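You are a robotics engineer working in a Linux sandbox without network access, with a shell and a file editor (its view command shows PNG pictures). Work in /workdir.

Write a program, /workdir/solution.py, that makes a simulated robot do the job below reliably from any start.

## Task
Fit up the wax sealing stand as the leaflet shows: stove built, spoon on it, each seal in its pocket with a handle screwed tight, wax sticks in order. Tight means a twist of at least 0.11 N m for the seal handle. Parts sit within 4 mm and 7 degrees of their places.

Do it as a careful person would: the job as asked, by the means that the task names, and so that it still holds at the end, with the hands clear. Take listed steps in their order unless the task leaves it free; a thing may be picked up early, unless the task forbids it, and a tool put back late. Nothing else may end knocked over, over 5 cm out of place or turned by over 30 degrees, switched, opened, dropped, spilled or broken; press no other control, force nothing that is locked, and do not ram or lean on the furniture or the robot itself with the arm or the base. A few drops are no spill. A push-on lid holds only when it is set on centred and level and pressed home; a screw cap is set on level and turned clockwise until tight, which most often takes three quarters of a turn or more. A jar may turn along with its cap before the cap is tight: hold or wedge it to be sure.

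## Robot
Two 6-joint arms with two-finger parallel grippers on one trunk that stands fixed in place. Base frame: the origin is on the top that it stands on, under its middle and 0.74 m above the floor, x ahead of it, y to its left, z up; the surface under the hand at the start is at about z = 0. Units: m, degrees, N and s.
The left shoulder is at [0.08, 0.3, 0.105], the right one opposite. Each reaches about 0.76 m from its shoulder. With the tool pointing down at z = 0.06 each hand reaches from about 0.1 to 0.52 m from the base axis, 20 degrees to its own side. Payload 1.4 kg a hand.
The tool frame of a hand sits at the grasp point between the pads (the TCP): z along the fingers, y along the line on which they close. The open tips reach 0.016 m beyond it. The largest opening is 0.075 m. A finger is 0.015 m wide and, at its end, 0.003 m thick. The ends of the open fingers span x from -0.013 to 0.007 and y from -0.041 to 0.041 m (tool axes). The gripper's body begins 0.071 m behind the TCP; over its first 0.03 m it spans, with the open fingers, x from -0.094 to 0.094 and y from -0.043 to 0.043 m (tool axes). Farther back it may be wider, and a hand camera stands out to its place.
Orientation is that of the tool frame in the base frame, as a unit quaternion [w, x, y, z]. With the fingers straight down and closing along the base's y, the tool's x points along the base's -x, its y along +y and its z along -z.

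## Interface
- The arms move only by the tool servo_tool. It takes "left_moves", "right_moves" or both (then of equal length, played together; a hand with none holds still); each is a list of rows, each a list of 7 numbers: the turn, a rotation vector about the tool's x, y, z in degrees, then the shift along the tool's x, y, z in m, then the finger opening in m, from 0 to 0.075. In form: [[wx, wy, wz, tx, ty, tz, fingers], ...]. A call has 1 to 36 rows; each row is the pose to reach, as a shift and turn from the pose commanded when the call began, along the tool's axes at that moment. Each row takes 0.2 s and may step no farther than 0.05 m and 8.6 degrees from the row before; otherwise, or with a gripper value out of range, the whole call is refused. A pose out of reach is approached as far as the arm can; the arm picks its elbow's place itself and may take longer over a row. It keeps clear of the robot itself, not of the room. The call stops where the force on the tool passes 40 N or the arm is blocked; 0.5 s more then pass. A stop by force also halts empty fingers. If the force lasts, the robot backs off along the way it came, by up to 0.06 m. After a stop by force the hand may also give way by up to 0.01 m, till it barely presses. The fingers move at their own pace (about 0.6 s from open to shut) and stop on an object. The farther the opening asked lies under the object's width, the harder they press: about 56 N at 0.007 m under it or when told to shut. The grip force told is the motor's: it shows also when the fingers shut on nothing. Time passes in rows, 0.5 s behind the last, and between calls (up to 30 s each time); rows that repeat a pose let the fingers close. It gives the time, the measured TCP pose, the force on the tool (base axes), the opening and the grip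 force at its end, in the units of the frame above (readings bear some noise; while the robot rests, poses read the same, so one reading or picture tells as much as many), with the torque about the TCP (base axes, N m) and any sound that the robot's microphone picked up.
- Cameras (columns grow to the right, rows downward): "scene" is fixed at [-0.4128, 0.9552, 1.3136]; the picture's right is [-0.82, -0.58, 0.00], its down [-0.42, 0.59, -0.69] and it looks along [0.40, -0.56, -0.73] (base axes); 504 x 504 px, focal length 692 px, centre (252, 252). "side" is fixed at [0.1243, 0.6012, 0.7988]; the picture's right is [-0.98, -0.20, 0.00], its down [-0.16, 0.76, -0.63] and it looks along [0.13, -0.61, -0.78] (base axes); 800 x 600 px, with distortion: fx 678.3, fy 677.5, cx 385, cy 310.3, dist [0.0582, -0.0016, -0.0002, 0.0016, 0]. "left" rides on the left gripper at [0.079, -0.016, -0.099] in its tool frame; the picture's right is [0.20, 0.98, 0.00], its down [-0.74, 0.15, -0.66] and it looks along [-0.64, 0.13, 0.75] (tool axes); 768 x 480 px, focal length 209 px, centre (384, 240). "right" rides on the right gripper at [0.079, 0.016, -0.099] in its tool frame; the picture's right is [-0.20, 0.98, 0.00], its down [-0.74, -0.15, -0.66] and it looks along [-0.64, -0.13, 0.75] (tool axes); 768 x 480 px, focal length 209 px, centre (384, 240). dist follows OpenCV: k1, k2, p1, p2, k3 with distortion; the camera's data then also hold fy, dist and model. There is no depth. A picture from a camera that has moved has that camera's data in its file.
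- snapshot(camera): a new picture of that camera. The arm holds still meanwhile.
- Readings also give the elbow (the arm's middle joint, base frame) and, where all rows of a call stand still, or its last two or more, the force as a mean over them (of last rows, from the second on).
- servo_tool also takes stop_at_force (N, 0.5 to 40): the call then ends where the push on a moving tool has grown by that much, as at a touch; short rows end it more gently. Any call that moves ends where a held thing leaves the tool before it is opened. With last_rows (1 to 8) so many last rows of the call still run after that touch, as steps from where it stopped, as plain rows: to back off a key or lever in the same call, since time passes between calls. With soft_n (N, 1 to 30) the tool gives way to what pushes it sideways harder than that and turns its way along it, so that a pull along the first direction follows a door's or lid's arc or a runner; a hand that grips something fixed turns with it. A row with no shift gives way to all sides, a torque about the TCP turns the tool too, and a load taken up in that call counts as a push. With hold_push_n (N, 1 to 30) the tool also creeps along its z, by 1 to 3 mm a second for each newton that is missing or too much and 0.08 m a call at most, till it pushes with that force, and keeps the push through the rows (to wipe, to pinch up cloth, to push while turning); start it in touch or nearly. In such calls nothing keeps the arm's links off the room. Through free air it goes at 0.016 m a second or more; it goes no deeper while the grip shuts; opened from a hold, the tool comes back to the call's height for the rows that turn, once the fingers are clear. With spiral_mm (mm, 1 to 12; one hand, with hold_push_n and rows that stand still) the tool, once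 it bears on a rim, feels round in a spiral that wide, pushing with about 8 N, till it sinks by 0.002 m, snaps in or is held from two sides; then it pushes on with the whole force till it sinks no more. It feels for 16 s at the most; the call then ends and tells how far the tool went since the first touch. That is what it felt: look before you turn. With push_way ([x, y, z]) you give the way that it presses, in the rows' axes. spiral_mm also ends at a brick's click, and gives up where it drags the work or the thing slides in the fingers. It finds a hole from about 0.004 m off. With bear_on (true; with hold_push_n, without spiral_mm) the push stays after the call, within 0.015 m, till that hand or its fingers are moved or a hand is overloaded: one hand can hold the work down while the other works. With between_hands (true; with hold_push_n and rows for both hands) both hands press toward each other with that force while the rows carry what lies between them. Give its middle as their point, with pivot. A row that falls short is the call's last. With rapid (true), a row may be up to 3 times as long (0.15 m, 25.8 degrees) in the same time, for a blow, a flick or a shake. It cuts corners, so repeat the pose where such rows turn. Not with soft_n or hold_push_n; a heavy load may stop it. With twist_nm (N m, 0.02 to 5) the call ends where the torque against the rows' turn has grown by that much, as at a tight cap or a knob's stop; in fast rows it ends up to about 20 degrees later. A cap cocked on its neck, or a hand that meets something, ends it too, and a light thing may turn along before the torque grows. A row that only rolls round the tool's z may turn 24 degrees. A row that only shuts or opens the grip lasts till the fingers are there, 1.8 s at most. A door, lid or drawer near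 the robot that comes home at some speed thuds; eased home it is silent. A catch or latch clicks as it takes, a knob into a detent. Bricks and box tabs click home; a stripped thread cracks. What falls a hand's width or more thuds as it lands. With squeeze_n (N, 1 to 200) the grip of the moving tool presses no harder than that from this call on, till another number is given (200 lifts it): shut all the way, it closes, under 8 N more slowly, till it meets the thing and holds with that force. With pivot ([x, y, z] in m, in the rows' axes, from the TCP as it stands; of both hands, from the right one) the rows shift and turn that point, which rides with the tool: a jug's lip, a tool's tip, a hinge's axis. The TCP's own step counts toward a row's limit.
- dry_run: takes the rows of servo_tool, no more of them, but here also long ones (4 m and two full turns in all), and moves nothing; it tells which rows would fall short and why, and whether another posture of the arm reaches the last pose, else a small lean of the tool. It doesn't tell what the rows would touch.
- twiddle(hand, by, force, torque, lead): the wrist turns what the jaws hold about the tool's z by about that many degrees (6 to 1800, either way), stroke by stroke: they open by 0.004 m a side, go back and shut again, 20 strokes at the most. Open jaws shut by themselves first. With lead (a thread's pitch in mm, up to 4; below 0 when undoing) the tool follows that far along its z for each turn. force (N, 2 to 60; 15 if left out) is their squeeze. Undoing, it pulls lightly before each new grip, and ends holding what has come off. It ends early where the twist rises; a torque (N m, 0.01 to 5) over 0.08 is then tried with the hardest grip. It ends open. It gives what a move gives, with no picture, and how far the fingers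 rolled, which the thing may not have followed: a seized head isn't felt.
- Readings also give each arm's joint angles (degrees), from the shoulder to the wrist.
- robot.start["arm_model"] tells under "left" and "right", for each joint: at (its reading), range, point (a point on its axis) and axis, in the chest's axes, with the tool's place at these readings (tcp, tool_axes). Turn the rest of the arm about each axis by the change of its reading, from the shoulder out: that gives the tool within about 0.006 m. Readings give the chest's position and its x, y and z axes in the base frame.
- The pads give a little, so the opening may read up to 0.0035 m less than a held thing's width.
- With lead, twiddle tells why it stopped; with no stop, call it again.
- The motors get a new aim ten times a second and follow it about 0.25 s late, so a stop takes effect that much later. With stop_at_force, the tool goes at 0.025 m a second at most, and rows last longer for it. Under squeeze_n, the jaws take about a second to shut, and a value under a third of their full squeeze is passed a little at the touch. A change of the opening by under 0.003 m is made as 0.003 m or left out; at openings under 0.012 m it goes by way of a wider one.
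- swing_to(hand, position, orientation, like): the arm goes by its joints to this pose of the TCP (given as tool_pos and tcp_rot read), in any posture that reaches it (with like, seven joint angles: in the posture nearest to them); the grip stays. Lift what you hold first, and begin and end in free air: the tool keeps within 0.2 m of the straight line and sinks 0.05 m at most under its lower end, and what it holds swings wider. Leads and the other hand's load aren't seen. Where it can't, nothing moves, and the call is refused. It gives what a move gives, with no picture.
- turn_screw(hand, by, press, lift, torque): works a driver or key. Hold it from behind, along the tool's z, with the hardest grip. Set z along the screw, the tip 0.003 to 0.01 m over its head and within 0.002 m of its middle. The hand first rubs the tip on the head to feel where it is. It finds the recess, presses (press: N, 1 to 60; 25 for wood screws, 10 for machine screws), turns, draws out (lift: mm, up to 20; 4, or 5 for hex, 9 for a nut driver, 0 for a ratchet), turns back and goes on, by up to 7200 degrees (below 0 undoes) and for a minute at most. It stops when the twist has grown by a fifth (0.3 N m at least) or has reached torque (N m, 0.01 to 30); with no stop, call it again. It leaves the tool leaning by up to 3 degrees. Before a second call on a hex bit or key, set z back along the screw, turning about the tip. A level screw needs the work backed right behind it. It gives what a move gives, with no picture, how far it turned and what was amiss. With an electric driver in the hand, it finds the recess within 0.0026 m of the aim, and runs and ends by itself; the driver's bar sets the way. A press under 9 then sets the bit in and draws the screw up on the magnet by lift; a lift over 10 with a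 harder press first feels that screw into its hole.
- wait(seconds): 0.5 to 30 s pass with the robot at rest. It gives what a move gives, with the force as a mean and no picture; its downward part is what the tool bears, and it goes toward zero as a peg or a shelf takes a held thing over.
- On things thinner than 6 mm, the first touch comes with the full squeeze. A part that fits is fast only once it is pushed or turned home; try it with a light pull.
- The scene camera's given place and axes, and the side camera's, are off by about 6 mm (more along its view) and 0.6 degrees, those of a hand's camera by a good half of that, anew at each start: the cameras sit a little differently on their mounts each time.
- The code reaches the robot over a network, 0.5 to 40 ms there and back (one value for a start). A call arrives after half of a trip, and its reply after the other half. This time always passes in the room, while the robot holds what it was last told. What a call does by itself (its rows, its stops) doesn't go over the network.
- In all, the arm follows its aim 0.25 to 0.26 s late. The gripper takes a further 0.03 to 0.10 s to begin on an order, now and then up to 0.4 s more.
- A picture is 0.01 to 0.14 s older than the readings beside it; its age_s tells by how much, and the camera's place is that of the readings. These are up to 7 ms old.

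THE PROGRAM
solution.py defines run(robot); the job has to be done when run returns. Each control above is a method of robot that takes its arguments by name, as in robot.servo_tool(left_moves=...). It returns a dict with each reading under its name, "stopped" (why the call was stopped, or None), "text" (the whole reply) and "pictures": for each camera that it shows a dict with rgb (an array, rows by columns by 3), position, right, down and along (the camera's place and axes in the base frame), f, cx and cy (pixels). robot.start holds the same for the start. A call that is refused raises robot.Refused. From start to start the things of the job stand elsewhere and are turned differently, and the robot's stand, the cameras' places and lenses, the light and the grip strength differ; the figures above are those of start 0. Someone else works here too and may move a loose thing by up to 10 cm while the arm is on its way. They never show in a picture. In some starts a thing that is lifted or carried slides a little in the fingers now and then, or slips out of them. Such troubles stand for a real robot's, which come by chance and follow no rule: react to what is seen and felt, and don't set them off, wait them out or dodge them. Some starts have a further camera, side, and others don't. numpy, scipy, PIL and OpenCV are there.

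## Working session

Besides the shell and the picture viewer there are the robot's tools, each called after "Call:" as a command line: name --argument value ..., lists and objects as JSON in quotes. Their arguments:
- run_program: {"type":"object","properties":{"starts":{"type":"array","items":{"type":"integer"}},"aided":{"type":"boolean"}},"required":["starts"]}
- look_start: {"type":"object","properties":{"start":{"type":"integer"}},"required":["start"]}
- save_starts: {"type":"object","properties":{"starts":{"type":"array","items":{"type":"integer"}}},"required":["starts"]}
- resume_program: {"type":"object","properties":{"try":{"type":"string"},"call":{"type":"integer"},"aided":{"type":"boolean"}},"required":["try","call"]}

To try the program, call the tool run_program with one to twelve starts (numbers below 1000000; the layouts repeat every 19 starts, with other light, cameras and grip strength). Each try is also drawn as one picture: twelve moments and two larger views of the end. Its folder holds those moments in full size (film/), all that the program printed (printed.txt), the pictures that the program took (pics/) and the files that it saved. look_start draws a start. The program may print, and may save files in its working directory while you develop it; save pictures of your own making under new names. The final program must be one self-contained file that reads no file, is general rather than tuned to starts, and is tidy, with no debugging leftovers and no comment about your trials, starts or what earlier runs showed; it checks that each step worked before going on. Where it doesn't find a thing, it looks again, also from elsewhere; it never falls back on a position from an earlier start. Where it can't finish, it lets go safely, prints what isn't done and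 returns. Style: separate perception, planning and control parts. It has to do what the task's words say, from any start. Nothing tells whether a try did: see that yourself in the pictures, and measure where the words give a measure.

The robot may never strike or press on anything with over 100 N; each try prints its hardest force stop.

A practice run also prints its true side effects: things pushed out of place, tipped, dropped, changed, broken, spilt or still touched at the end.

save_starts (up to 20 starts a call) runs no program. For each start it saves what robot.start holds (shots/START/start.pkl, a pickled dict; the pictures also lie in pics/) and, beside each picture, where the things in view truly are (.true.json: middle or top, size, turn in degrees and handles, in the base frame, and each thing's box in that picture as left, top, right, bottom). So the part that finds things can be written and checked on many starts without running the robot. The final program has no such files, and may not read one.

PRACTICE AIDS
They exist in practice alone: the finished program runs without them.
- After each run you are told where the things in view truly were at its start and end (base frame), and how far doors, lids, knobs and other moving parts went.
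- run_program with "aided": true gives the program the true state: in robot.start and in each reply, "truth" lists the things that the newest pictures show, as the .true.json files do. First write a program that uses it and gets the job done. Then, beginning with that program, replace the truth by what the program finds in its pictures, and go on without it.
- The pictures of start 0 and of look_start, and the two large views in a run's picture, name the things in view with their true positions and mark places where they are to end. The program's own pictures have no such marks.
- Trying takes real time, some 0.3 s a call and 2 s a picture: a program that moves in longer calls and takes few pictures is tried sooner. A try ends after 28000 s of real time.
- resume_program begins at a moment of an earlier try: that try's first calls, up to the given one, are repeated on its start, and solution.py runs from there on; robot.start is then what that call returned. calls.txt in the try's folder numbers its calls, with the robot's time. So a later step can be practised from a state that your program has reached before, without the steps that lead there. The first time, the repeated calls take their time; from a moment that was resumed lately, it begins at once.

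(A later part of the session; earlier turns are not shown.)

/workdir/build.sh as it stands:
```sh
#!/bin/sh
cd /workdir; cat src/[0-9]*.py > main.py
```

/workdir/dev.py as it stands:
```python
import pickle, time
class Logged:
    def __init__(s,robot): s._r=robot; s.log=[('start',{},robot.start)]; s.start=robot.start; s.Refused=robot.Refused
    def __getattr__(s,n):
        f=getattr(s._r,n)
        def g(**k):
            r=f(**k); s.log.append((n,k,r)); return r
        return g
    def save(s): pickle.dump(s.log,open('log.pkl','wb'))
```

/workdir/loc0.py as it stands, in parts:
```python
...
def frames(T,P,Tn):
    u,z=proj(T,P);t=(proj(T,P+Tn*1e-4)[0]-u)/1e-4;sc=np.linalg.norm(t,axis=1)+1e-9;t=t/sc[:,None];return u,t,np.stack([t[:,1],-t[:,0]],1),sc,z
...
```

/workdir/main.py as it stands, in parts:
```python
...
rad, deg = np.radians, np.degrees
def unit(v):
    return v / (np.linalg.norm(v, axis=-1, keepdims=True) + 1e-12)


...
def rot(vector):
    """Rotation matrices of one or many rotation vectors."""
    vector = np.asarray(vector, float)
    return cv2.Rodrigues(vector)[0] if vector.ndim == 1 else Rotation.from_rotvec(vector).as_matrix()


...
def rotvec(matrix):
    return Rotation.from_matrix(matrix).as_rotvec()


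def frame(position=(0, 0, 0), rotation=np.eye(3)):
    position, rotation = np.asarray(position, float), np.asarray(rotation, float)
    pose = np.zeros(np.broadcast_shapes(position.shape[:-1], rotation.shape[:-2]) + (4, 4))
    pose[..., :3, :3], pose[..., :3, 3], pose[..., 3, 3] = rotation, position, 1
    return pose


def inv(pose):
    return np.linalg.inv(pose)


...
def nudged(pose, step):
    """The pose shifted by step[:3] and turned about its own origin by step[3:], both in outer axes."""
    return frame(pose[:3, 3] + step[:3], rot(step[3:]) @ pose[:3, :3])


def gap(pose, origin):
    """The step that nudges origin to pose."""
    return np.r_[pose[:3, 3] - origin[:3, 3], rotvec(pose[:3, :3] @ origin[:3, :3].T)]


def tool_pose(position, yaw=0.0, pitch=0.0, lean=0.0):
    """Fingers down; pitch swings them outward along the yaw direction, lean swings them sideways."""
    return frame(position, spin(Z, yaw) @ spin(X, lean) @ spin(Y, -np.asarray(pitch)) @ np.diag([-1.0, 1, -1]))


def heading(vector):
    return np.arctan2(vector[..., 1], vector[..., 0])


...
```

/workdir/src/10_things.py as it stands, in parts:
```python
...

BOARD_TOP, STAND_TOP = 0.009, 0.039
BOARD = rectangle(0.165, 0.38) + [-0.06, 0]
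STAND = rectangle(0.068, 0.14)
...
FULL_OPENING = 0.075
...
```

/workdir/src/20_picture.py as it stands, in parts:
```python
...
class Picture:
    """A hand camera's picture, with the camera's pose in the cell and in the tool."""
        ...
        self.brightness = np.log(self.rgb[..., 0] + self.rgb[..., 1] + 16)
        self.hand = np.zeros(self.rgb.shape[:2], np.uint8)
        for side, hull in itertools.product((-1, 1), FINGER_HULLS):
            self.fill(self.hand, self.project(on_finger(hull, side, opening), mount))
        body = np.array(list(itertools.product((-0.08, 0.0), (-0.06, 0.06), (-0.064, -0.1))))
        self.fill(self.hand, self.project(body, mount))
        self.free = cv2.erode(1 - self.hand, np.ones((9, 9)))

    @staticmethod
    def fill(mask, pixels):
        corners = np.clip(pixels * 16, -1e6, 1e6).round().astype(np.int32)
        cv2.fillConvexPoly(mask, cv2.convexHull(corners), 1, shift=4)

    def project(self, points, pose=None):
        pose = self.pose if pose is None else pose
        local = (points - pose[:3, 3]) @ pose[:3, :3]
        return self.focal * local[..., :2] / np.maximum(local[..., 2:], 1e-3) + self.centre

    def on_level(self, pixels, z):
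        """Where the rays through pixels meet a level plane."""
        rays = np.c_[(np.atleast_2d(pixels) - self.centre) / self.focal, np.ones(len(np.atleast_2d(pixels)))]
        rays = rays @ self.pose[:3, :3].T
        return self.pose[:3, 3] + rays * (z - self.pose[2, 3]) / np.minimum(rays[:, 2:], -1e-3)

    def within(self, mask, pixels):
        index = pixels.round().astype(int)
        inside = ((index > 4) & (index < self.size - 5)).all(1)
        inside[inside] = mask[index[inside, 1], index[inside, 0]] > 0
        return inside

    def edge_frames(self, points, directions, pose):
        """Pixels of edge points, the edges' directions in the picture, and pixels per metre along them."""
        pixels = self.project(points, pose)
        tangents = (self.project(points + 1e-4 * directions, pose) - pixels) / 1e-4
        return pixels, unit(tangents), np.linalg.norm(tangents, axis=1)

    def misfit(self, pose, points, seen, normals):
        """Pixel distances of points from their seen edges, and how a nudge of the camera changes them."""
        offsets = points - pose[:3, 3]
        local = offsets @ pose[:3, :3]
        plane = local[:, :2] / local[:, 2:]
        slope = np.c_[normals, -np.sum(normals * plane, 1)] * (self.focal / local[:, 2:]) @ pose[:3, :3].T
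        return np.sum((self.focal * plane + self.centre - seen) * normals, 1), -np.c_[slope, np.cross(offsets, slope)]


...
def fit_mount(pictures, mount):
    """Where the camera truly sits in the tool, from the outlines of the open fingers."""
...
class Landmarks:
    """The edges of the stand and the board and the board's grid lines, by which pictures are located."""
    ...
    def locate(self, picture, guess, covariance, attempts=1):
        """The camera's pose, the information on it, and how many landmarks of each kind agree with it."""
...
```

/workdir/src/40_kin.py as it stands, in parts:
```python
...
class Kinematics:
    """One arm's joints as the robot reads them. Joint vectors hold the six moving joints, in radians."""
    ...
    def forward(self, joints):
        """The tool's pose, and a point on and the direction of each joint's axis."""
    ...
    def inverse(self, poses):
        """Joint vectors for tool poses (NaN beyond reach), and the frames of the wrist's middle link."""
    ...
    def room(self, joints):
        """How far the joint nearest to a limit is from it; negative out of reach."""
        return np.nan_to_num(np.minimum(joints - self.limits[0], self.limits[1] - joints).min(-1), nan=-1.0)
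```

View /workdir/tmp/a.png

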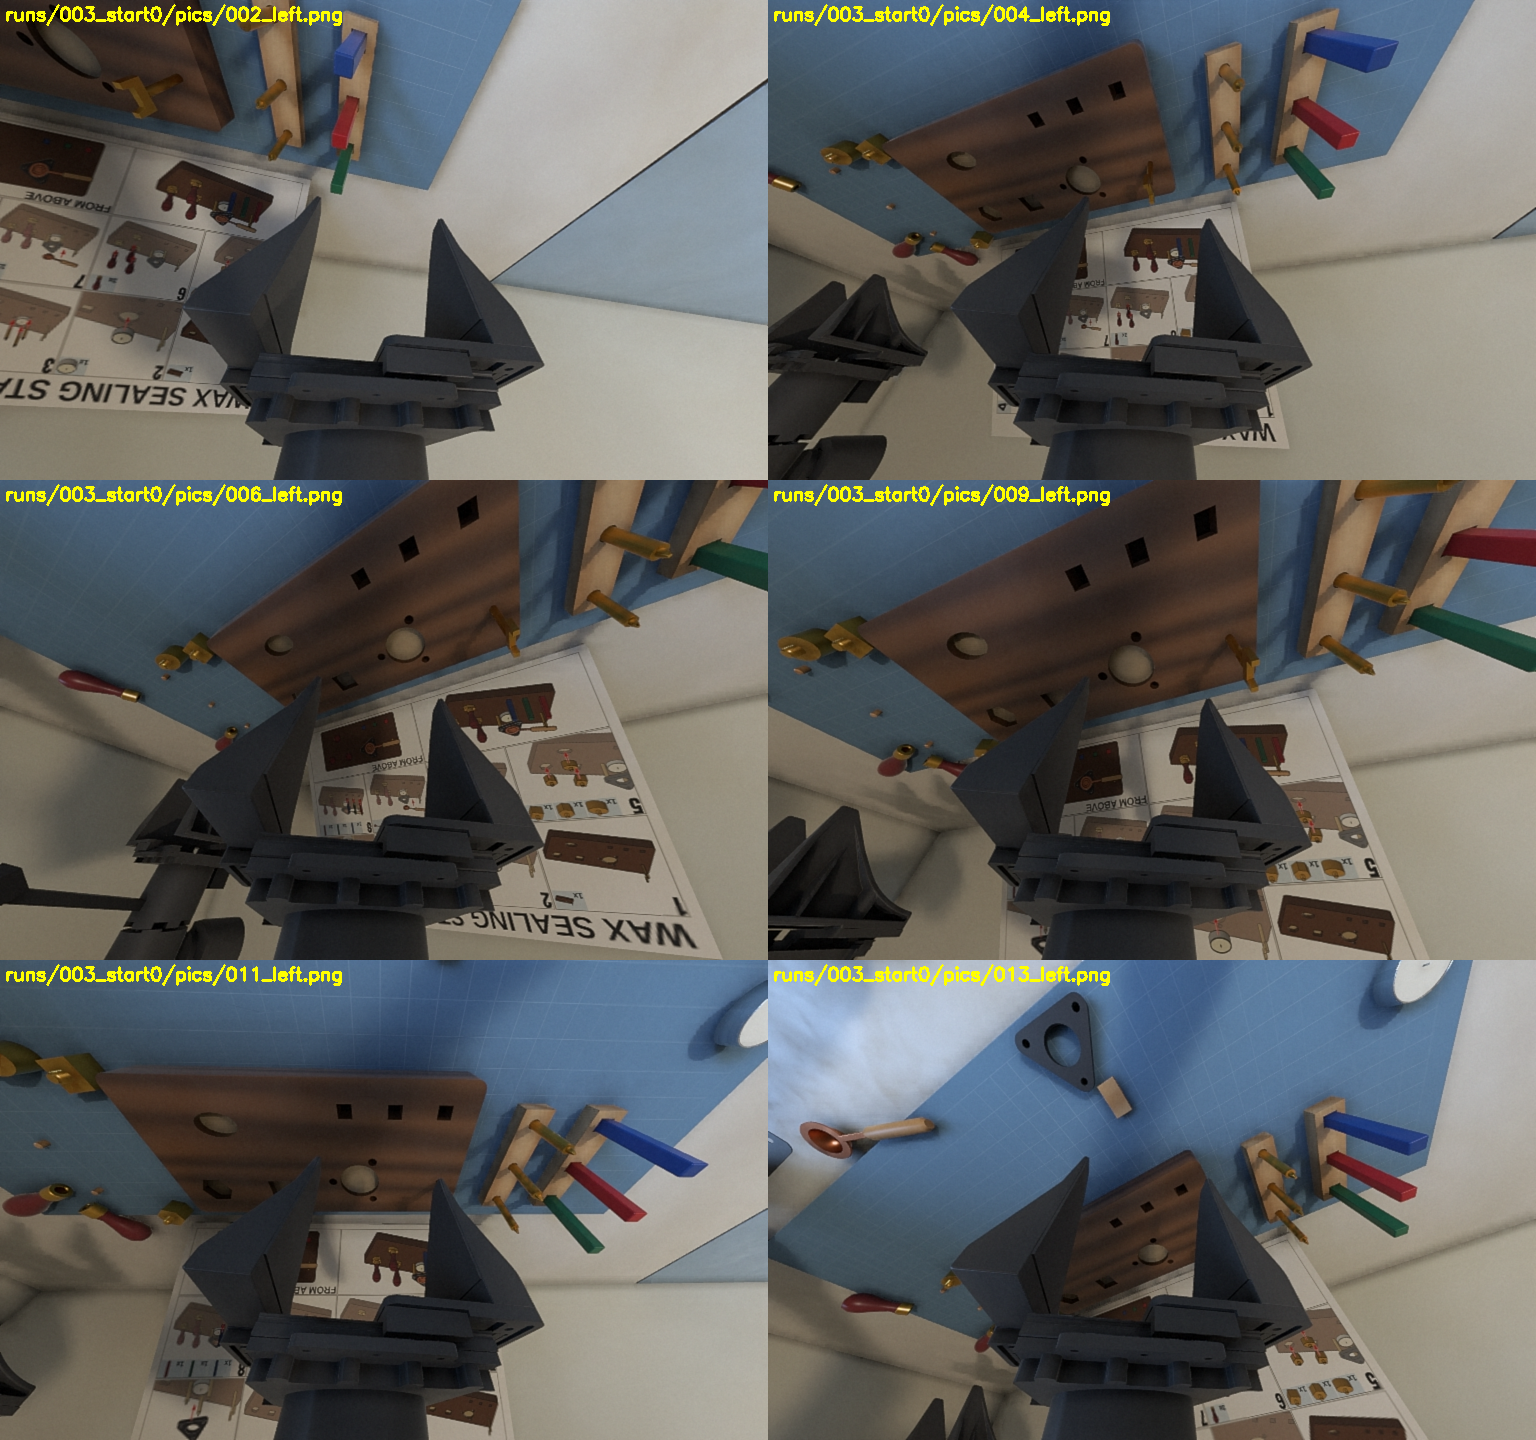

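View /workdir/tmp/b.png

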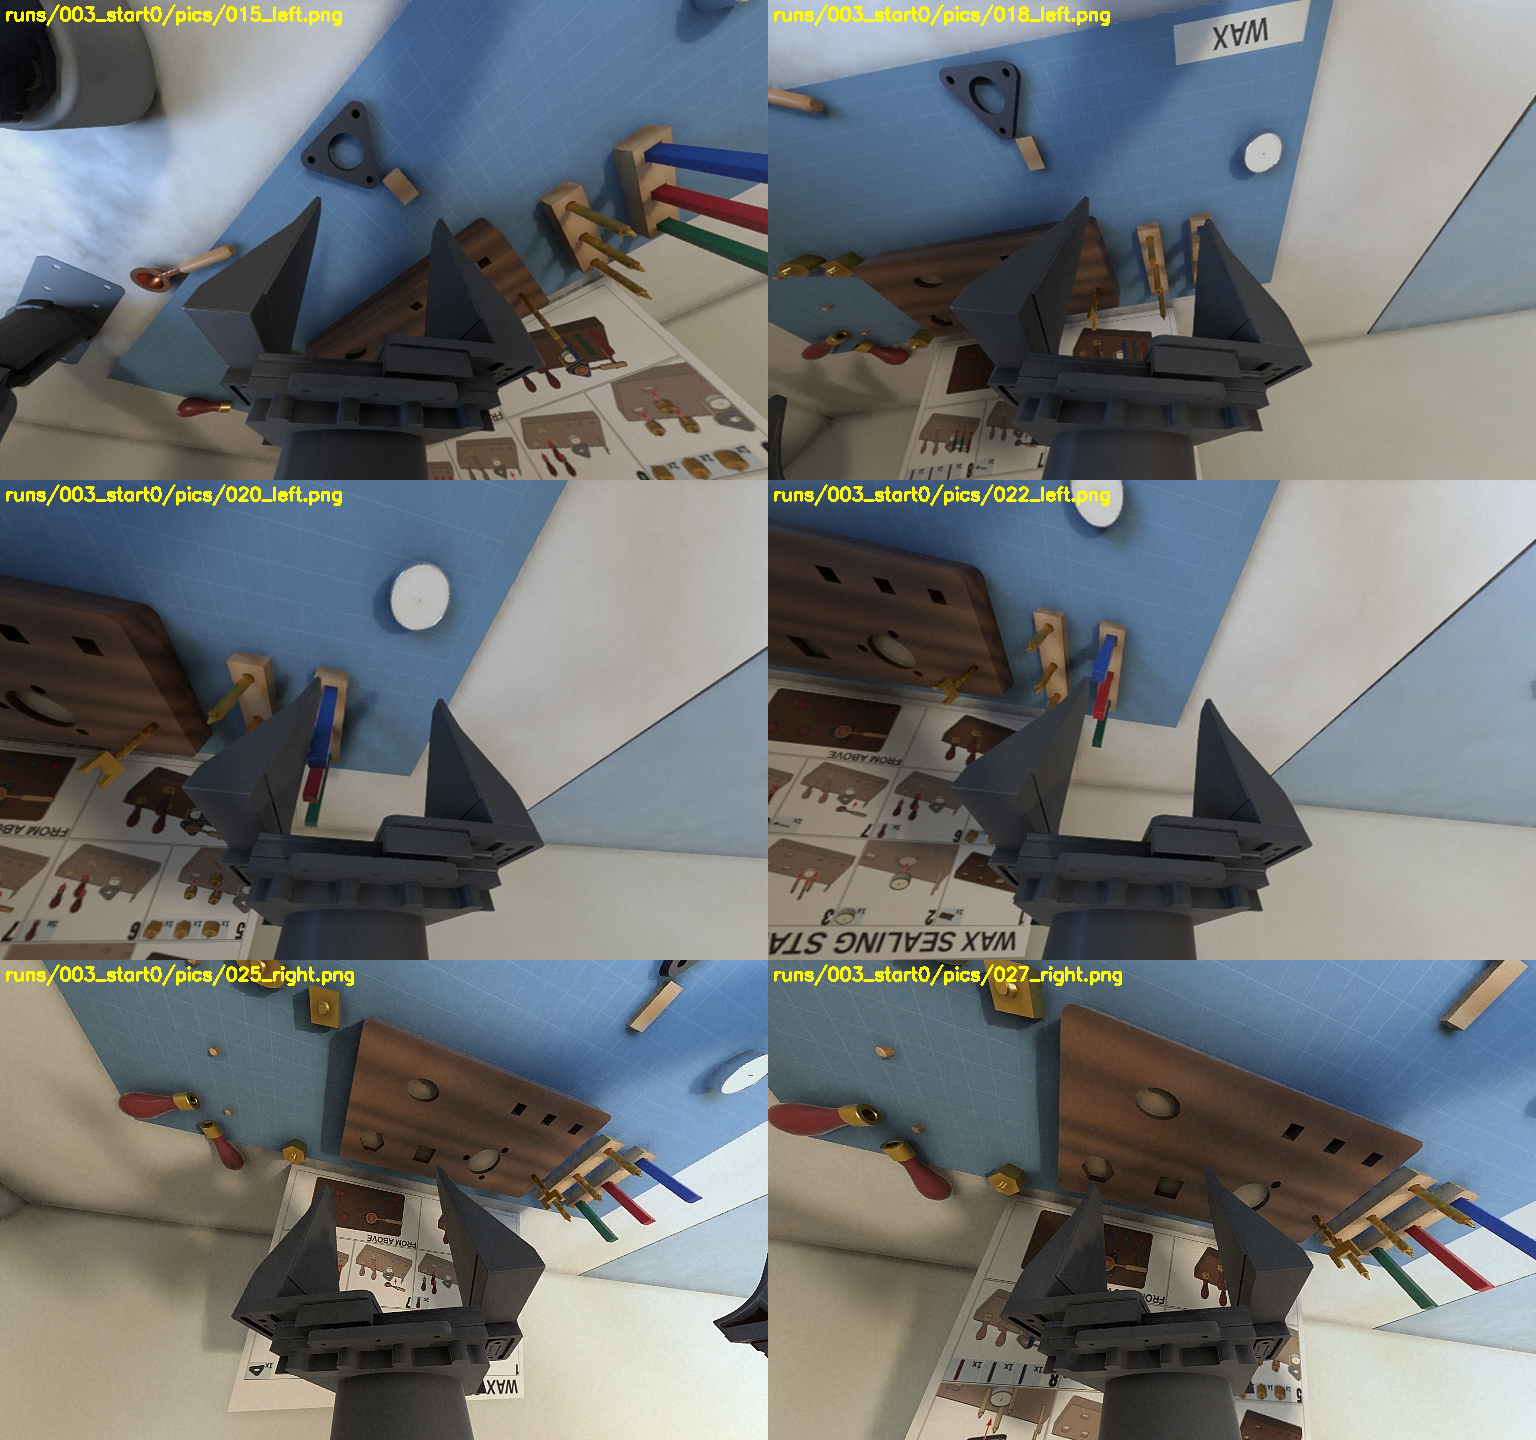

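View /workdir/tmp/c.png

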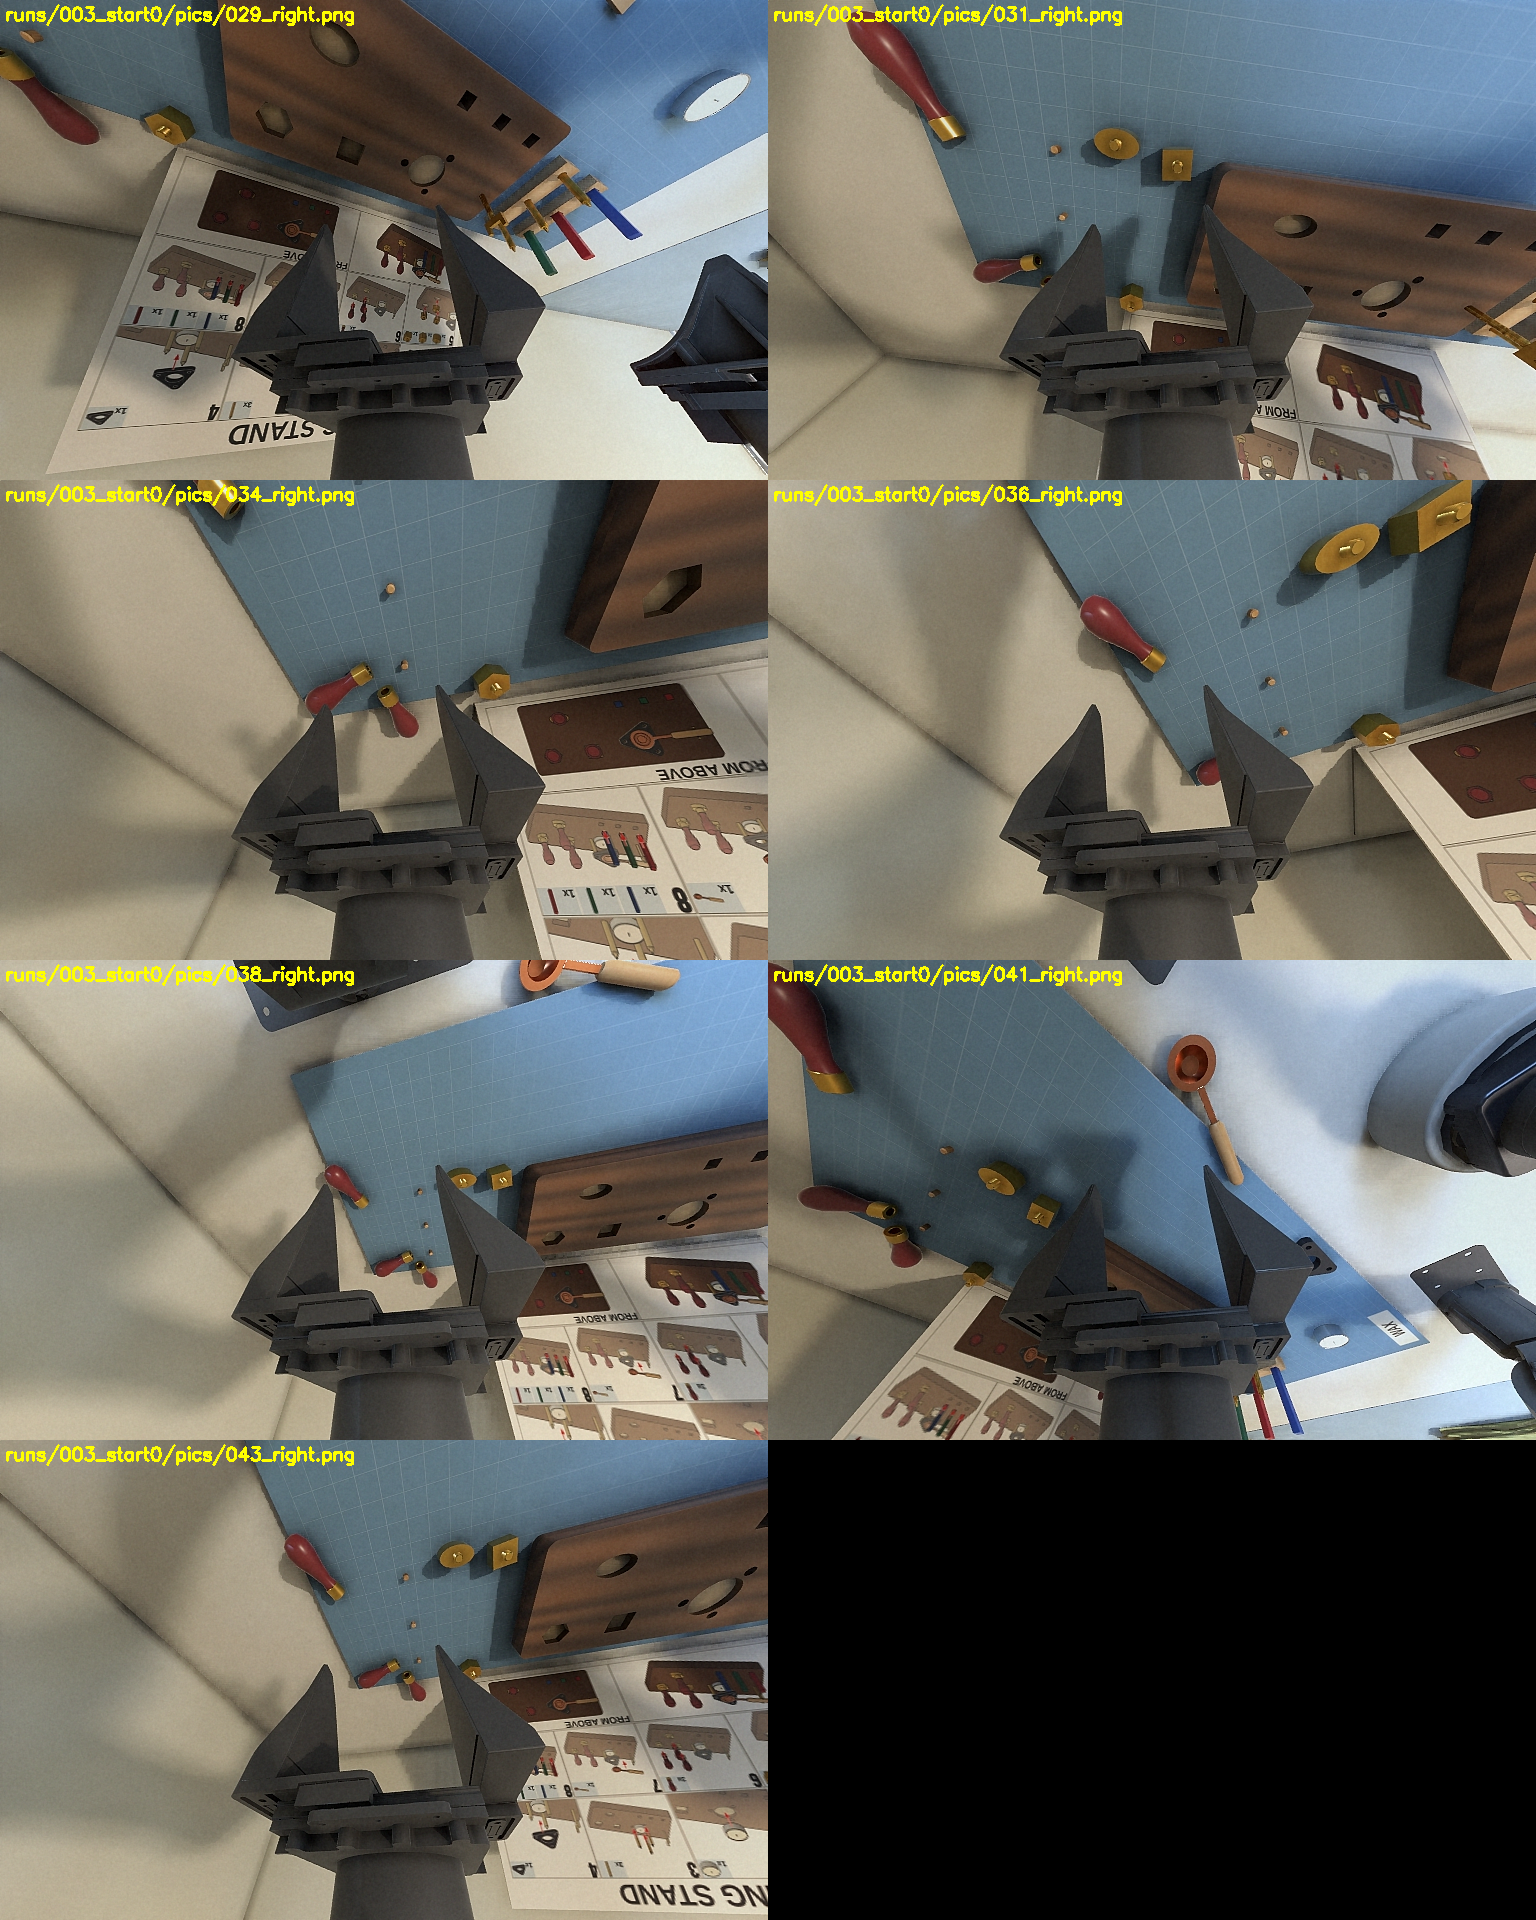

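```bash
cd /workdir; python -c "
import pickle,numpy as np
np.set_printoptions(suppress=True,precision=5,linewidth=200)
L=pickle.load(open('runs/005_start1/log.pkl','rb'))
s=L[0][2]
for k,v in s.items():
    if k not in('pictures','truth','text'): print(k,v)
print({k:v for k,v in s['pictures']['left'].items() if k!='rgb'})
n,k,r=L[1]
print(r['text'][:1500])
print({k:v for k,v in L[2][2]['pictures']['left'].items() if k!='rgb'})
"; cat runs/005_start1/printed.txt | tail -40
```

```text
stopped None
time_s 0.0
left_tool_pos [0.3954, 0.2941, 0.1176]
left_tcp_rot [-0.005, -0.001, 1.0, -0.005]
left_force [-0.4, 0.1, -0.1]
left_moment [0.02, 0.01, 0.0]
left_opening 0.075
left_gripper_force 0.0
left_joint angles [0.6, 24.6, 0.0, 76.3, 79.7, 89.4, 0.7]
left_elbow [0.19, 0.2991, 0.345]
right_tool_pos [0.3979, -0.2957, 0.1252]
right_tcp_rot [-0.004, -0.009, 1.0, 0.005]
right_force [-0.1, 0.5, -0.8]
right_moment [-0.06, -0.05, 0.0]
right_opening 0.075
right_gripper_force 0.1
right_joint angles [0.5, 25.3, 0.0, 73.6, 81.5, 89.4, -0.5]
right_elbow [0.193, -0.2989, 0.3439]
chest position [-0.0, 0.0001, 0.1048]
chest axes [[1.0, 0.0, 0.0], [0.0, 1.0, 0.0], [0.0, 0.0, 1.0]]
arm_model {'left': {'at': [0.59, 24.63, 0.0, 76.32, 79.65, 89.39, 0.73], 'range': [[-148.0, 173.0], [-88.0, 118.0], [0.0, 0.0], [2.0, 175.0], [-88.0, 88.0], [2.0, 178.0], [-118.0, 118.0]], 'point': [[0.06, 0.3, -0.0409], [0.08, 0.2998, 0.0], [0.08, 0.2998, 0.0], [0.19, 0.2986, 0.24], [0.442, 0.2961, 0.2524], [0.4807, 0.2957, 0.1779], [0.4408, 0.2957, 0.1431]], 'axis': [[0.0, 0.0, -1.0], [0.0102, 0.9999, 0.0], [0.0, 0.0, 0.0], [0.0102, 0.9999, 0.0], [0.0102, 0.9999, 0.0], [0.9999, -0.0102, -0.0106], [0.0107, 0.0105, 0.9999]], 'slides': [False, False, False, False, False, False, False], 'tcp': [0.3954, 0.2942, 0.0126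], 'tool_axes': [[-0.9999, -0.0026, 0.0108], [-0.0027, 0.9999, -0.0105], [-0.0107, -0.0105, -0.9999]]}, 'right': {'at': [0.46, 25.32, 0.0, 73.65, 81.54, 89.38, -0.51], 'range': [[-148.0, 173.0], [-88.0, 118.0], [0.0, 0.0], [2.0, 175.0], [-88.0, 88.0], [2.0, 178.0], [-118.0, 118.0]], 'point': [[0.06, -0.3, -0.0409], [0.08, -0.2998, 0.0], [0.08, -0.2998, 0.0], [0.1929, -0.2989, 0.2387], [0.4442, -0.2969, 0.2598], [0.4831, -0.2966, 0.1854], [0.4433, -0.2965, 0.1505]], 'axis': [[0.0, 0.0, 1.0], [-0.0081, 1.0, 0.0], [0.0, 0.0, 0.0], [-0.0081, 1.0, 0.0], [-0.0081, 1.0, 0.0], [-0.9999, -0.0081, 0.0088], [-0.0089, 0.0108, -0.9999]], 'slides': [False, False, False, False, False, False, False], 'tcp': [0.3981, -0.2958, 0.0199], 'tool_axes': [[-0.9998, -0.017, 0.0087], [-0.0169, 0.9998, 0.0109], [-0.0089, 0.0108, -0.9999]]}}
{'position': array([0.317 , 0.2787, 0.2184]), 'right': array([-0.2061,  0.9785, -0.008 ]), 'down': array([0.7436, 0.1619, 0.6487]), 'along': array([ 0.636 ,  0.1277, -0.761 ]), 'f': 208.7, 'cx': 384.0, 'cy': 240.0, 'age_s': 0.015}
time_s: 2.6
left_tool_pos: [0.3913, 0.1203, 0.1424]
left_tcp_rot: [0.134, 0.438, 0.888, 0.038]
left_force: [-0.3, 1.1, -1.6]
left_moment: [-0.01, 0.03, 0.02]
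left_opening: 0.075
left_gripper_force: 0.1
left_joint angles: [33.5, 18.6, 0.0, 78.9, 67.7, 96.2, -19.9]
left_elbow: [0.1471, 0.2421, 0.355]
right_tool_pos: [0.3274, -0.2754, 0.135]
right_tcp_rot: [0.148, 0.005, 0.988, -0.039]
right_force: [1.3, -0.1, -0.2]
right_moment: [0.01, 0.03, 0.06]
right_opening: 0.075
right_gripper_force: 0.0
right_joint angles: [8.2, -6.2, 0.0, 107.8, 62.3, 96.8, 7.8]
right_elbow: [0.0511, -0.3011, 0.3672]
left joints allow a turn about the tool's z of: [100.0, -140.0]
right joints allow a turn about the tool's z of: [110.0, -130.0]
chest position: [-0.0, 0.0001, 0.1048]
chest axes: [[1.0, 0.0, 0.0], [0.0, 1.0, 0.0], [0.0, 0.0, 1.0]]
{'position': array([0.3056, 0.1775, 0.219 ]), 'right': array([0.6345, 0.7598, 0.1419]), 'down': array([ 0.3658, -0.4569,  0.8108]), 'along': array([ 0.681 , -0.4625, -0.5678]), 'f': 208.7, 'cx': 384.0, 'cy': 240.0, 'age_s': 0.026}
```

```bash
cd /workdir; OMP_NUM_THREADS=1 python errm2.py | grep -A0 " base " | cut -c1-420
```

```text
005_start0 left 36 36 base rms [0.62 0.53 0.38] [0.1  0.14 0.19] (array([-4.17,  0.11, -1.5 ]), array([ 0.11, -0.73, -0.04]), array([ 0.36,  0.15, -0.39, -1.23,  1.25,  1.73]), array([0.  , 0.02, 0.06, 0.35, 0.78, 0.01]))
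--
005_start0 right 35 36 base rms [0.53 0.53 0.57] [0.13 0.12 0.17] (array([-2.22, -0.44, -0.23]), array([-0.05, -0.78,  0.02]), array([ 0.16, -0.06,  0.3 , -0.61,  0.51,  1.65]), array([ 0.  ,  0.05, -0.06,  0.76,  0.87,  0.02]))
--
005_start1 left 24 34 base rms [0.76 0.54 0.42] [0.14 0.19 0.2 ] (array([-15.02,  -0.22,  -3.15]), array([ 0.54, -0.46,  0.02]), array([-0.21,  0.33, -0.39, -2.59, -0.8 , -1.09]), array([ 0.  ,  0.03, -0.15,  0.29,  0.57,  0.01]))
--
005_start1 right 19 26 base rms [0.68 1.45 1.15] [0.43 0.24 0.26] (array([-1.59, -4.02, -4.88]), array([-0.2 , -0.84, -0.03]), array([-0.3 , -0.3 ,  0.25, -0.49, -0.78,  5.35]), array([ 0.  ,  0.05, -0.08,  0.66,  0.27,  0.  ]))
--
005_start6 left 36 36 base rms [0.71 0.61 0.4 ] [0.1  0.17 0.19] (array([-5.07, -0.56, -2.44]), array([ 0.36, -0.76, -0.04]), array([ 0.37,  0.32, -0.76, -0.98,  1.6 ,  1.02]), array([ 0.  ,  0.01,  0.08,  0.23,  0.88, -0.  ]))
--
005_start6 right 36 36 base rms [0.51 0.58 0.38] [0.19 0.13 0.2 ] (array([-2.06, -0.26,  0.45]), array([-0.03, -0.88, -0.01]), array([-0.13,  0.39,  1.02, -1.05, -0.44,  0.98]), array([ 0.  ,  0.02, -0.12,  0.72,  0.83,  0.01]))
--
005_start14 left 36 36 base rms [0.87 0.66 0.36] [0.12 0.14 0.16] (array([-3.62,  2.81, -6.9 ]), array([ 0.42, -1.47,  0.08]), array([-0.73,  0.68, -0.75, -0.65, -2.87, -0.32]), array([0.  , 0.01, 0.04, 0.32, 0.57, 0.01]))
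--
005_start14 right 33 34 base rms [0.6  0.53 0.46] [0.11 0.13 0.15] (array([-5.89,  3.58, -2.55]), array([-0.11, -0.81,  0.05]), array([ 0.48,  0.07, -0.3 , -1.07,  1.79, -0.58]), array([ 0.  ,  0.04, -0.04,  0.64,  0.87,  0.01]))
```

```bash
cd /workdir; cat >> src/20_picture.py <<'EOF'
EOF
python - <<'EOF'
s=open('/workdir/src/20_picture.py').read()
s=s.rstrip('\n')+'''

    @staticmethod
    def search(picture, guess, spread):
        """A rough camera pose, from the patches of brown stand and blue board alone."""
        pixels = np.mgrid[0:picture.size[0]:9, 0:picture.size[1]:9].reshape(2, -1).T
        rays = picture.rays(pixels)
        keep = picture.within(picture.free, pixels) & (unit(rays) @ guess[2, :3] < -0.35)
        rays, blueness = rays[keep], picture.blueness[pixels[keep, 1], pixels[keep, 0]]
        blue, brown = blueness > 0.1, blueness < -0.3

        def agreement(step):
            pose = nudged(guess, step)
            directions = rays @ pose[:3, :3].T
            slopes = directions[:, :2] / directions[:, 2:]
            top, foot = (pose[:2, 3] + slopes * (z - pose[2, 3]) for z in (STAND_TOP, BOARD_TOP))
            stand = (np.abs(top) < STAND[0]).all(1) | (np.abs(foot) < STAND[0]).all(1)
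            board = ((foot < BOARD[0]) & (foot > BOARD[2])).all(1) & ~stand
            return (np.sum(board == blue) + np.sum(stand == brown)) / (2 * len(rays))

        draws, mean, covariance = np.random.default_rng(0), np.zeros(6), np.diag(np.square(spread))
        for _ in range(14):
            steps = draws.multivariate_normal(mean, covariance, 250)
            scores = np.array([agreement(step) - 0.001 * np.sum((step / spread) ** 2) for step in steps])
            elite = steps[np.argsort(-scores)[:30]]
            mean, covariance = elite.mean(0), 0.25 * covariance + np.cov(elite.T)
        return nudged(guess, mean), agreement(mean)


'''
s=s.replace('''    def on_level(self, pixels, z):
        """Where the rays through pixels meet a level plane."""
        rays = np.c_[(np.atleast_2d(pixels) - self.centre) / self.focal, np.ones(len(np.atleast_2d(pixels)))]
        rays = rays @ self.pose[:3, :3].T
''','''    def rays(self, pixels):
        return np.c_[(pixels - self.centre) / self.focal, np.ones(len(pixels))]

    def on_level(self, pixels, z):
        """Where the rays through pixels meet a level plane."""
        rays = self.rays(pixels) @ self.pose[:3, :3].T
''')
open('/workdir/src/20_picture.py','w').write(s)
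s=open('/workdir/src/40_kin.py').read()
s=s.rstrip('\n')+'''

    def loads(self, joints):
        """The torques that the arm's own weight puts on its joints."""
        _, shoulder, elbow, wrist, lean, _ = np.moveaxis(joints, -1, 0)
        hand = 1.4 * np.sin(shoulder + elbow + wrist)
        forearm = hand + 19 * self.fore * np.sin(shoulder + elbow - self.bend)
        upper = forearm + 31 * self.upper * np.sin(shoulder)
        return np.stack([0 * hand, upper, forearm, hand, 0.4 * np.cos(lean), 0 * hand], -1)


class Calibration:
    """A Kalman filter on how the tool's true pose in the cell follows from an arm's joint readings."""

    BASE, OFFSETS, TOOL, SAG, LOCAL = (slice(i, i + 6) for i in range(0, 30, 6))
    SPREAD = np.r_[0.08, 0.1, 0.005, rad([0.5, 1, 0.5]), rad([1, 1, 1, 1.5, 2, 3]), [0.0015] * 3, rad([0.5] * 3),
                   rad([0, 0.05, 0.1, 0.3, 0.8, 0]), [0.0007] * 3, rad([0.17] * 3)]
    PLAY = rad([0.17, 0.03, 0.03, 0.06, 0.12, 0.11])
    SIGHT = np.diag(np.r_[[0.0002] * 3, rad([0.05] * 3)] ** 2)

    def __init__(self, kinematics, stand):
        self.kinematics = kinematics
        self.state, self.covariance = np.zeros(30), np.diag(self.SPREAD ** 2)
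        self.state[:2], self.state[self.SAG][3] = kinematics.base - stand, rad(0.5)

    def ends(self, state):
        """The frames before the first joint and behind the last."""
        base = nudged(np.eye(4), state[self.BASE]) @ frame(np.r_[-self.kinematics.base, 0])
        return base, nudged(np.eye(4), state[self.TOOL])

    def predict(self, joints, slack, state=None):
        state = self.state if state is None else state
        joints = joints + state[self.OFFSETS] + state[self.SAG] * self.kinematics.loads(joints) - self.PLAY * slack
        base, tool = self.ends(state)
        return nudged(base @ self.kinematics.forward(joints)[0] @ tool, state[self.LOCAL])

    def joints_for(self, poses):
        """The readings at which the tool has these poses, play aside, and the wrist link's frames."""
        base, tool = self.ends(self.state)
        local = self.state[self.LOCAL]
        poses = frame(poses[..., :3, 3] - local[:3], rot(-local[3:]) @ poses[..., :3, :3])
        joints, links = self.kinematics.inverse(inv(base) @ poses @ inv(tool))
        joints = joints - self.state[self.OFFSETS]
        return joints - self.state[self.SAG] * self.kinematics.loads(joints), base @ links

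    def travel(self, change):
        """What holds only near the last picture fades as the joints move."""
        fade = np.ones(30)
        fade[self.LOCAL] = np.exp(-np.linalg.norm(change) / rad(40) - 0.05)
        self.state = self.state * fade
        self.covariance = self.covariance * np.outer(fade, fade) + np.diag((1 - fade ** 2) * self.SPREAD ** 2)

    def expect(self, joints, slack, mount):
        """The camera's expected pose, how it depends on the state, and its covariance."""
        camera = self.predict(joints, slack) @ mount
        slopes = np.array([gap(self.predict(joints, slack, self.state + step) @ mount, camera)
                           for step in 1e-5 * np.eye(30)]).T / 1e-5
        return camera, slopes, slopes @ self.covariance @ slopes.T + self.SIGHT

    def learn(self, slopes, covariance, step, information):
        """Take in a picture that moved the camera's expected pose by step, given this information on it."""
        gain = self.covariance @ slopes.T @ np.linalg.inv(covariance)
        left = np.linalg.inv(np.linalg.inv(covariance) + information)
        self.state = self.state + gain @ step
        self.covariance = self.covariance - gain @ (covariance - left) @ gain.T


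'''
open('/workdir/src/40_kin.py','w').write(s)
EOF
cat > src/60_arm.py <<'EOF'
# ========================================================================================================= control

class Trouble(Exception):
    """A step did not go as planned."""


def between(start, end, step, turn):
    """Poses on the straight way from start to end, the end included."""
    change = gap(end, start)
    count = int(max(np.linalg.norm(change[:3]) / step, np.linalg.norm(change[3:]) / turn)) + 1
    return [nudged(start, change * k / count) for k in range(1, count + 1)]


class Arm:
    """One arm: it moves the tool to true poses in the cell, and calibrates itself with each picture."""

    # A joint starts to move only when its aim is this far ahead, and rests this far behind it.
    FRICTION, DROOP = rad([0.37, 0.95, 0.95, 0.85, 0.87, 0.72]), rad([0, 0.05, 0.3, 0, 0, 0])
    LONGEST_ROW, WIDEST_ROW, MOST_ROWS = 0.048, rad(8.3), 36

    def __init__(self, robot, side, landmarks):
        self.robot, self.side, self.landmarks = robot, side, landmarks
        start = robot.start
        self.kinematics = Kinematics(start['arm_model'][side], start['chest position'])
        self.calibration = Calibration(self.kinematics, STAND_AHEAD)
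        self.joints, self.slack = self.kinematics.rest, np.zeros(6)
        self.read(start)
        self.aim, self.fingers = self.joints - self.DROOP, FULL_OPENING
        self.read_mount = inv(self.kinematics.tool) @ self.camera_in(start['pictures'][side])
        self.mount = frame([0.0789, 0.016 if side == 'right' else -0.016, -0.0991], self.read_mount[:3, :3])
        self.picture = None

    # ---- readings

    @staticmethod
    def camera_in(data):
        axes = np.transpose([data['right'], data['down'], data['along']])
        return frame(data['position'], Rotation.from_matrix(axes).as_matrix())

    def read(self, reply):
        turn = Rotation.from_quat(np.roll(reply[self.side + '_tcp_rot'], -1)).as_matrix()
        self.note(frame(reply[self.side + '_tool_pos'], turn))
        self.opening, self.force, self.moment = (np.array(reply[f'{self.side}_{key}'])
                                                 for key in ('opening', 'force', 'moment'))

    def note(self, pose):
        joints = self.kinematics.inverse(pose)[0]
        self.calibration.travel(joints - self.joints)
        self.joints = joints

    @property
    def tool(self):
        return self.calibration.predict(self.joints, self.slack)

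    # ---- pictures

    def snap(self):
        data = self.robot.snapshot(camera=self.side)['pictures'][self.side]
        self.note(self.camera_in(data) @ inv(self.read_mount))
        return Picture(data, self.mount, self.opening)

    def look(self, picture=None):
        """Take a picture, find where it was taken from, and learn from that."""
        picture = picture or self.snap()
        guess, slopes, covariance = self.calibration.expect(self.joints, self.slack, self.mount)
        doubt = np.sqrt(np.trace(covariance[:3, :3]) + 0.04 * np.trace(covariance[3:, 3:]))
        pose, information, counts = self.landmarks.locate(picture, guess, covariance, 12 if doubt > 0.004 else 1)
        picture.located = counts.sum() >= 30
        if picture.located:
            self.calibration.learn(slopes, covariance, gap(pose, guess), information / 4)
        picture.pose = pose if picture.located else guess
        self.picture = picture
        return picture

    def find_stand(self):
        """Tie the arm to the cell by a first picture of the stand."""
        picture = self.snap()
        self.mount = picture.mount = fit_mount([picture], self.mount)
        guess, slopes, covariance = self.calibration.expect(self.joints, self.slack, self.mount)
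        pose, agreement = self.landmarks.search(picture, guess, np.sqrt(np.diag(covariance)))
        if agreement < 0.8:
            return False
        information = np.diag(np.r_[[0.005] * 3, rad([1.2] * 3)] ** -2)
        step = np.linalg.solve(np.linalg.inv(covariance) + information, information @ gap(pose, guess))
        self.calibration.learn(slopes, covariance, step, information)
        return self.look(picture).located

    # ---- motion

    def aims_for(self, path):
        """Aims that lead the joints along a path in spite of their friction and play."""
        aims, aim, slack, at = [], self.aim, self.slack, self.joints - self.calibration.PLAY * self.slack
        for joints in path:
            moving = np.abs(joints - at) > rad(0.1)
            slack = np.where(moving, np.sign(joints - at), slack)
            aim = np.where(moving, joints + (self.FRICTION + self.calibration.PLAY) * slack - self.DROOP, aim)
            at = np.where(moving, joints, at)
            aims.append(aim)
        return aims, slack

    def send(self, aims, **options):
        """Play joint aims as rows; returns the reply of the last call."""
        poses, steps = [self.kinematics.forward(self.aim)[0]], [self.aim]
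        for aim in aims:
            count = len(between(poses[-1], self.kinematics.forward(aim)[0], 0.9 * self.LONGEST_ROW, 0.9 * self.WIDEST_ROW))
            for step in np.linspace(steps[-1], aim, count + 1)[1:]:
                steps.append(step)
                poses.append(self.kinematics.forward(step)[0])
        for first in range(0, len(poses) - 1, self.MOST_ROWS):
            rows = inv(poses[first]) @ np.array(poses[first + 1:first + 1 + self.MOST_ROWS])
            rows = np.c_[deg(rotvec(rows[:, :3, :3])), rows[:, :3, 3], np.full(len(rows), self.fingers)]
            reply = self.robot.servo_tool(**{self.side + '_moves': rows.tolist()}, **options)
            self.read(reply)
            self.aim = steps[first + len(rows)]
            if reply['stopped']:
                break
        return reply

    def follow(self, path, **options):
        """Move along joint vectors, easing into the last."""
        before, start = (path[-2] if len(path) > 1 else self.joints), self.joints
        path = list(path[:-1]) + [before + (path[-1] - before) * share for share in (0.6, 0.9, 1.0)]
        aims, slack = self.aims_for(path)
        reply = self.send(aims, **options)
        self.slack = slack
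        lead = self.aim + self.DROOP - self.joints
        lead = np.where(np.abs(self.joints - start) > rad(1), self.FRICTION * slack, lead)
        self.aim = self.joints - self.DROOP + np.clip(lead, -self.FRICTION - rad(0.2), self.FRICTION + rad(0.2))
        return reply

    def line(self, *poses, step=0.02, turn=rad(5), **options):
        """Move the tool in straight lines through poses."""
        way = [self.tool]
        for pose in poses:
            way += between(way[-1], pose, step, turn)
        path = self.calibration.joints_for(np.array(way[1:]))[0]
        if self.kinematics.room(path).min() < 0:
            raise Trouble('a pose is out of reach')
        return self.follow(path, **options)

    def swing(self, joints, **options):
        """Move straight in the joints."""
        count = int(np.abs((joints - self.joints) / rad([4, 4, 4, 6, 6, 7])).max()) + 1
        return self.follow(np.linspace(self.joints, joints, count + 1)[1:], **options)

    def grip(self, opening, squeeze=200):
        self.fingers = float(np.clip(opening, 0, FULL_OPENING))
        return self.send([self.aim], squeeze_n=squeeze)


EOF
python - <<'EOF'
s=open('/workdir/src/10_things.py').read()
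s=s.replace("BOARD_TOP, STAND_TOP = 0.009, 0.039\n","STAND_AHEAD = np.array([0.38, 0.0])  # in the robot's frame: where the search for the stand begins\nBOARD_TOP, STAND_TOP = 0.009, 0.039\n")
open('/workdir/src/10_things.py','w').write(s)
EOF
./build.sh
cat > solution.py <<'EOF'
import sys; sys.path.insert(0,'/workdir')
from main import *
from dev import Logged
import time
np.set_printoptions(suppress=True,precision=2,linewidth=200)
def fmt(g): return f'{g[:3]*1e3} {deg(g[3:])}'
def run(robot):
    robot=Logged(robot)
    try: go(robot)
    finally: robot.save()
def go(robot):
    S=np.array([t['centre'] for t in robot.start['truth'] if t['name']=='sealing stand'][0])
    lm=Landmarks(); arms={s:Arm(robot,s,lm) for s in('left','right')}
    rng=np.random.default_rng(0)
    for s,a in arms.items():
        sg=1 if s=='left' else -1
        def view(x,y,z,roll=0,pitch=0):
            b=a.calibration.state[:2]
            return tool_pose([x,y,z],heading(np.array([x,y])-b)+rad(roll),rad(pitch))
        home=a.joints
        t=a.tool; a.line(view(-0.05,sg*0.29,0.17,0,5))
        a.line(view(-0.06,sg*0.13,0.17,sg*10,5))
        t0=time.process_time();ok=a.find_stand();print(s,ok,a.calibration.state[:3]*1e3,(np.r_[a.kinematics.base,0]-S)*1e3,a.mount[:3,3]*1e3,time.process_time()-t0)
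        for v in [(-.03,sg*.02,.15,sg*40,20),(-.08,sg*.06,.14,-sg*20,0),(-.02,sg*.1,.13,sg*10,25),(-.05,sg*.33,.15,0,5),(-.15,sg*.3,.15,0,0),(-.15,sg*.1,.15,0,0),(-.04,sg*.05,.13,sg*20,20)]:
            T=view(*v)
            try: a.line(T,step=.03,turn=rad(6))
            except Trouble: print('unreachable',v); continue
            e0=gap(a.tool,T);p=a.tool; t0=time.process_time();pic=a.look()
            print(s,'ctl',fmt(e0),'| vis',fmt(gap(a.tool,p)),pic.located,'|',fmt(gap(pic.pose@inv(a.mount),a.tool)),round(time.process_time()-t0,2))
        for k in range(10):
            T2=nudged(T,np.r_[rng.normal(size=3)*.003,rng.normal(size=3)*.01])
            a.line(T2);e0=gap(a.tool,T2);p=a.tool;a.look()
            print(s,'small ctl',fmt(e0),'| vis',fmt(gap(a.tool,p)),'| tot',fmt(gap(a.tool,T2)))
        a.line(view(-0.05,sg*0.3,0.17,0,5),step=.03)
EOF
```

```text
(no output)
```

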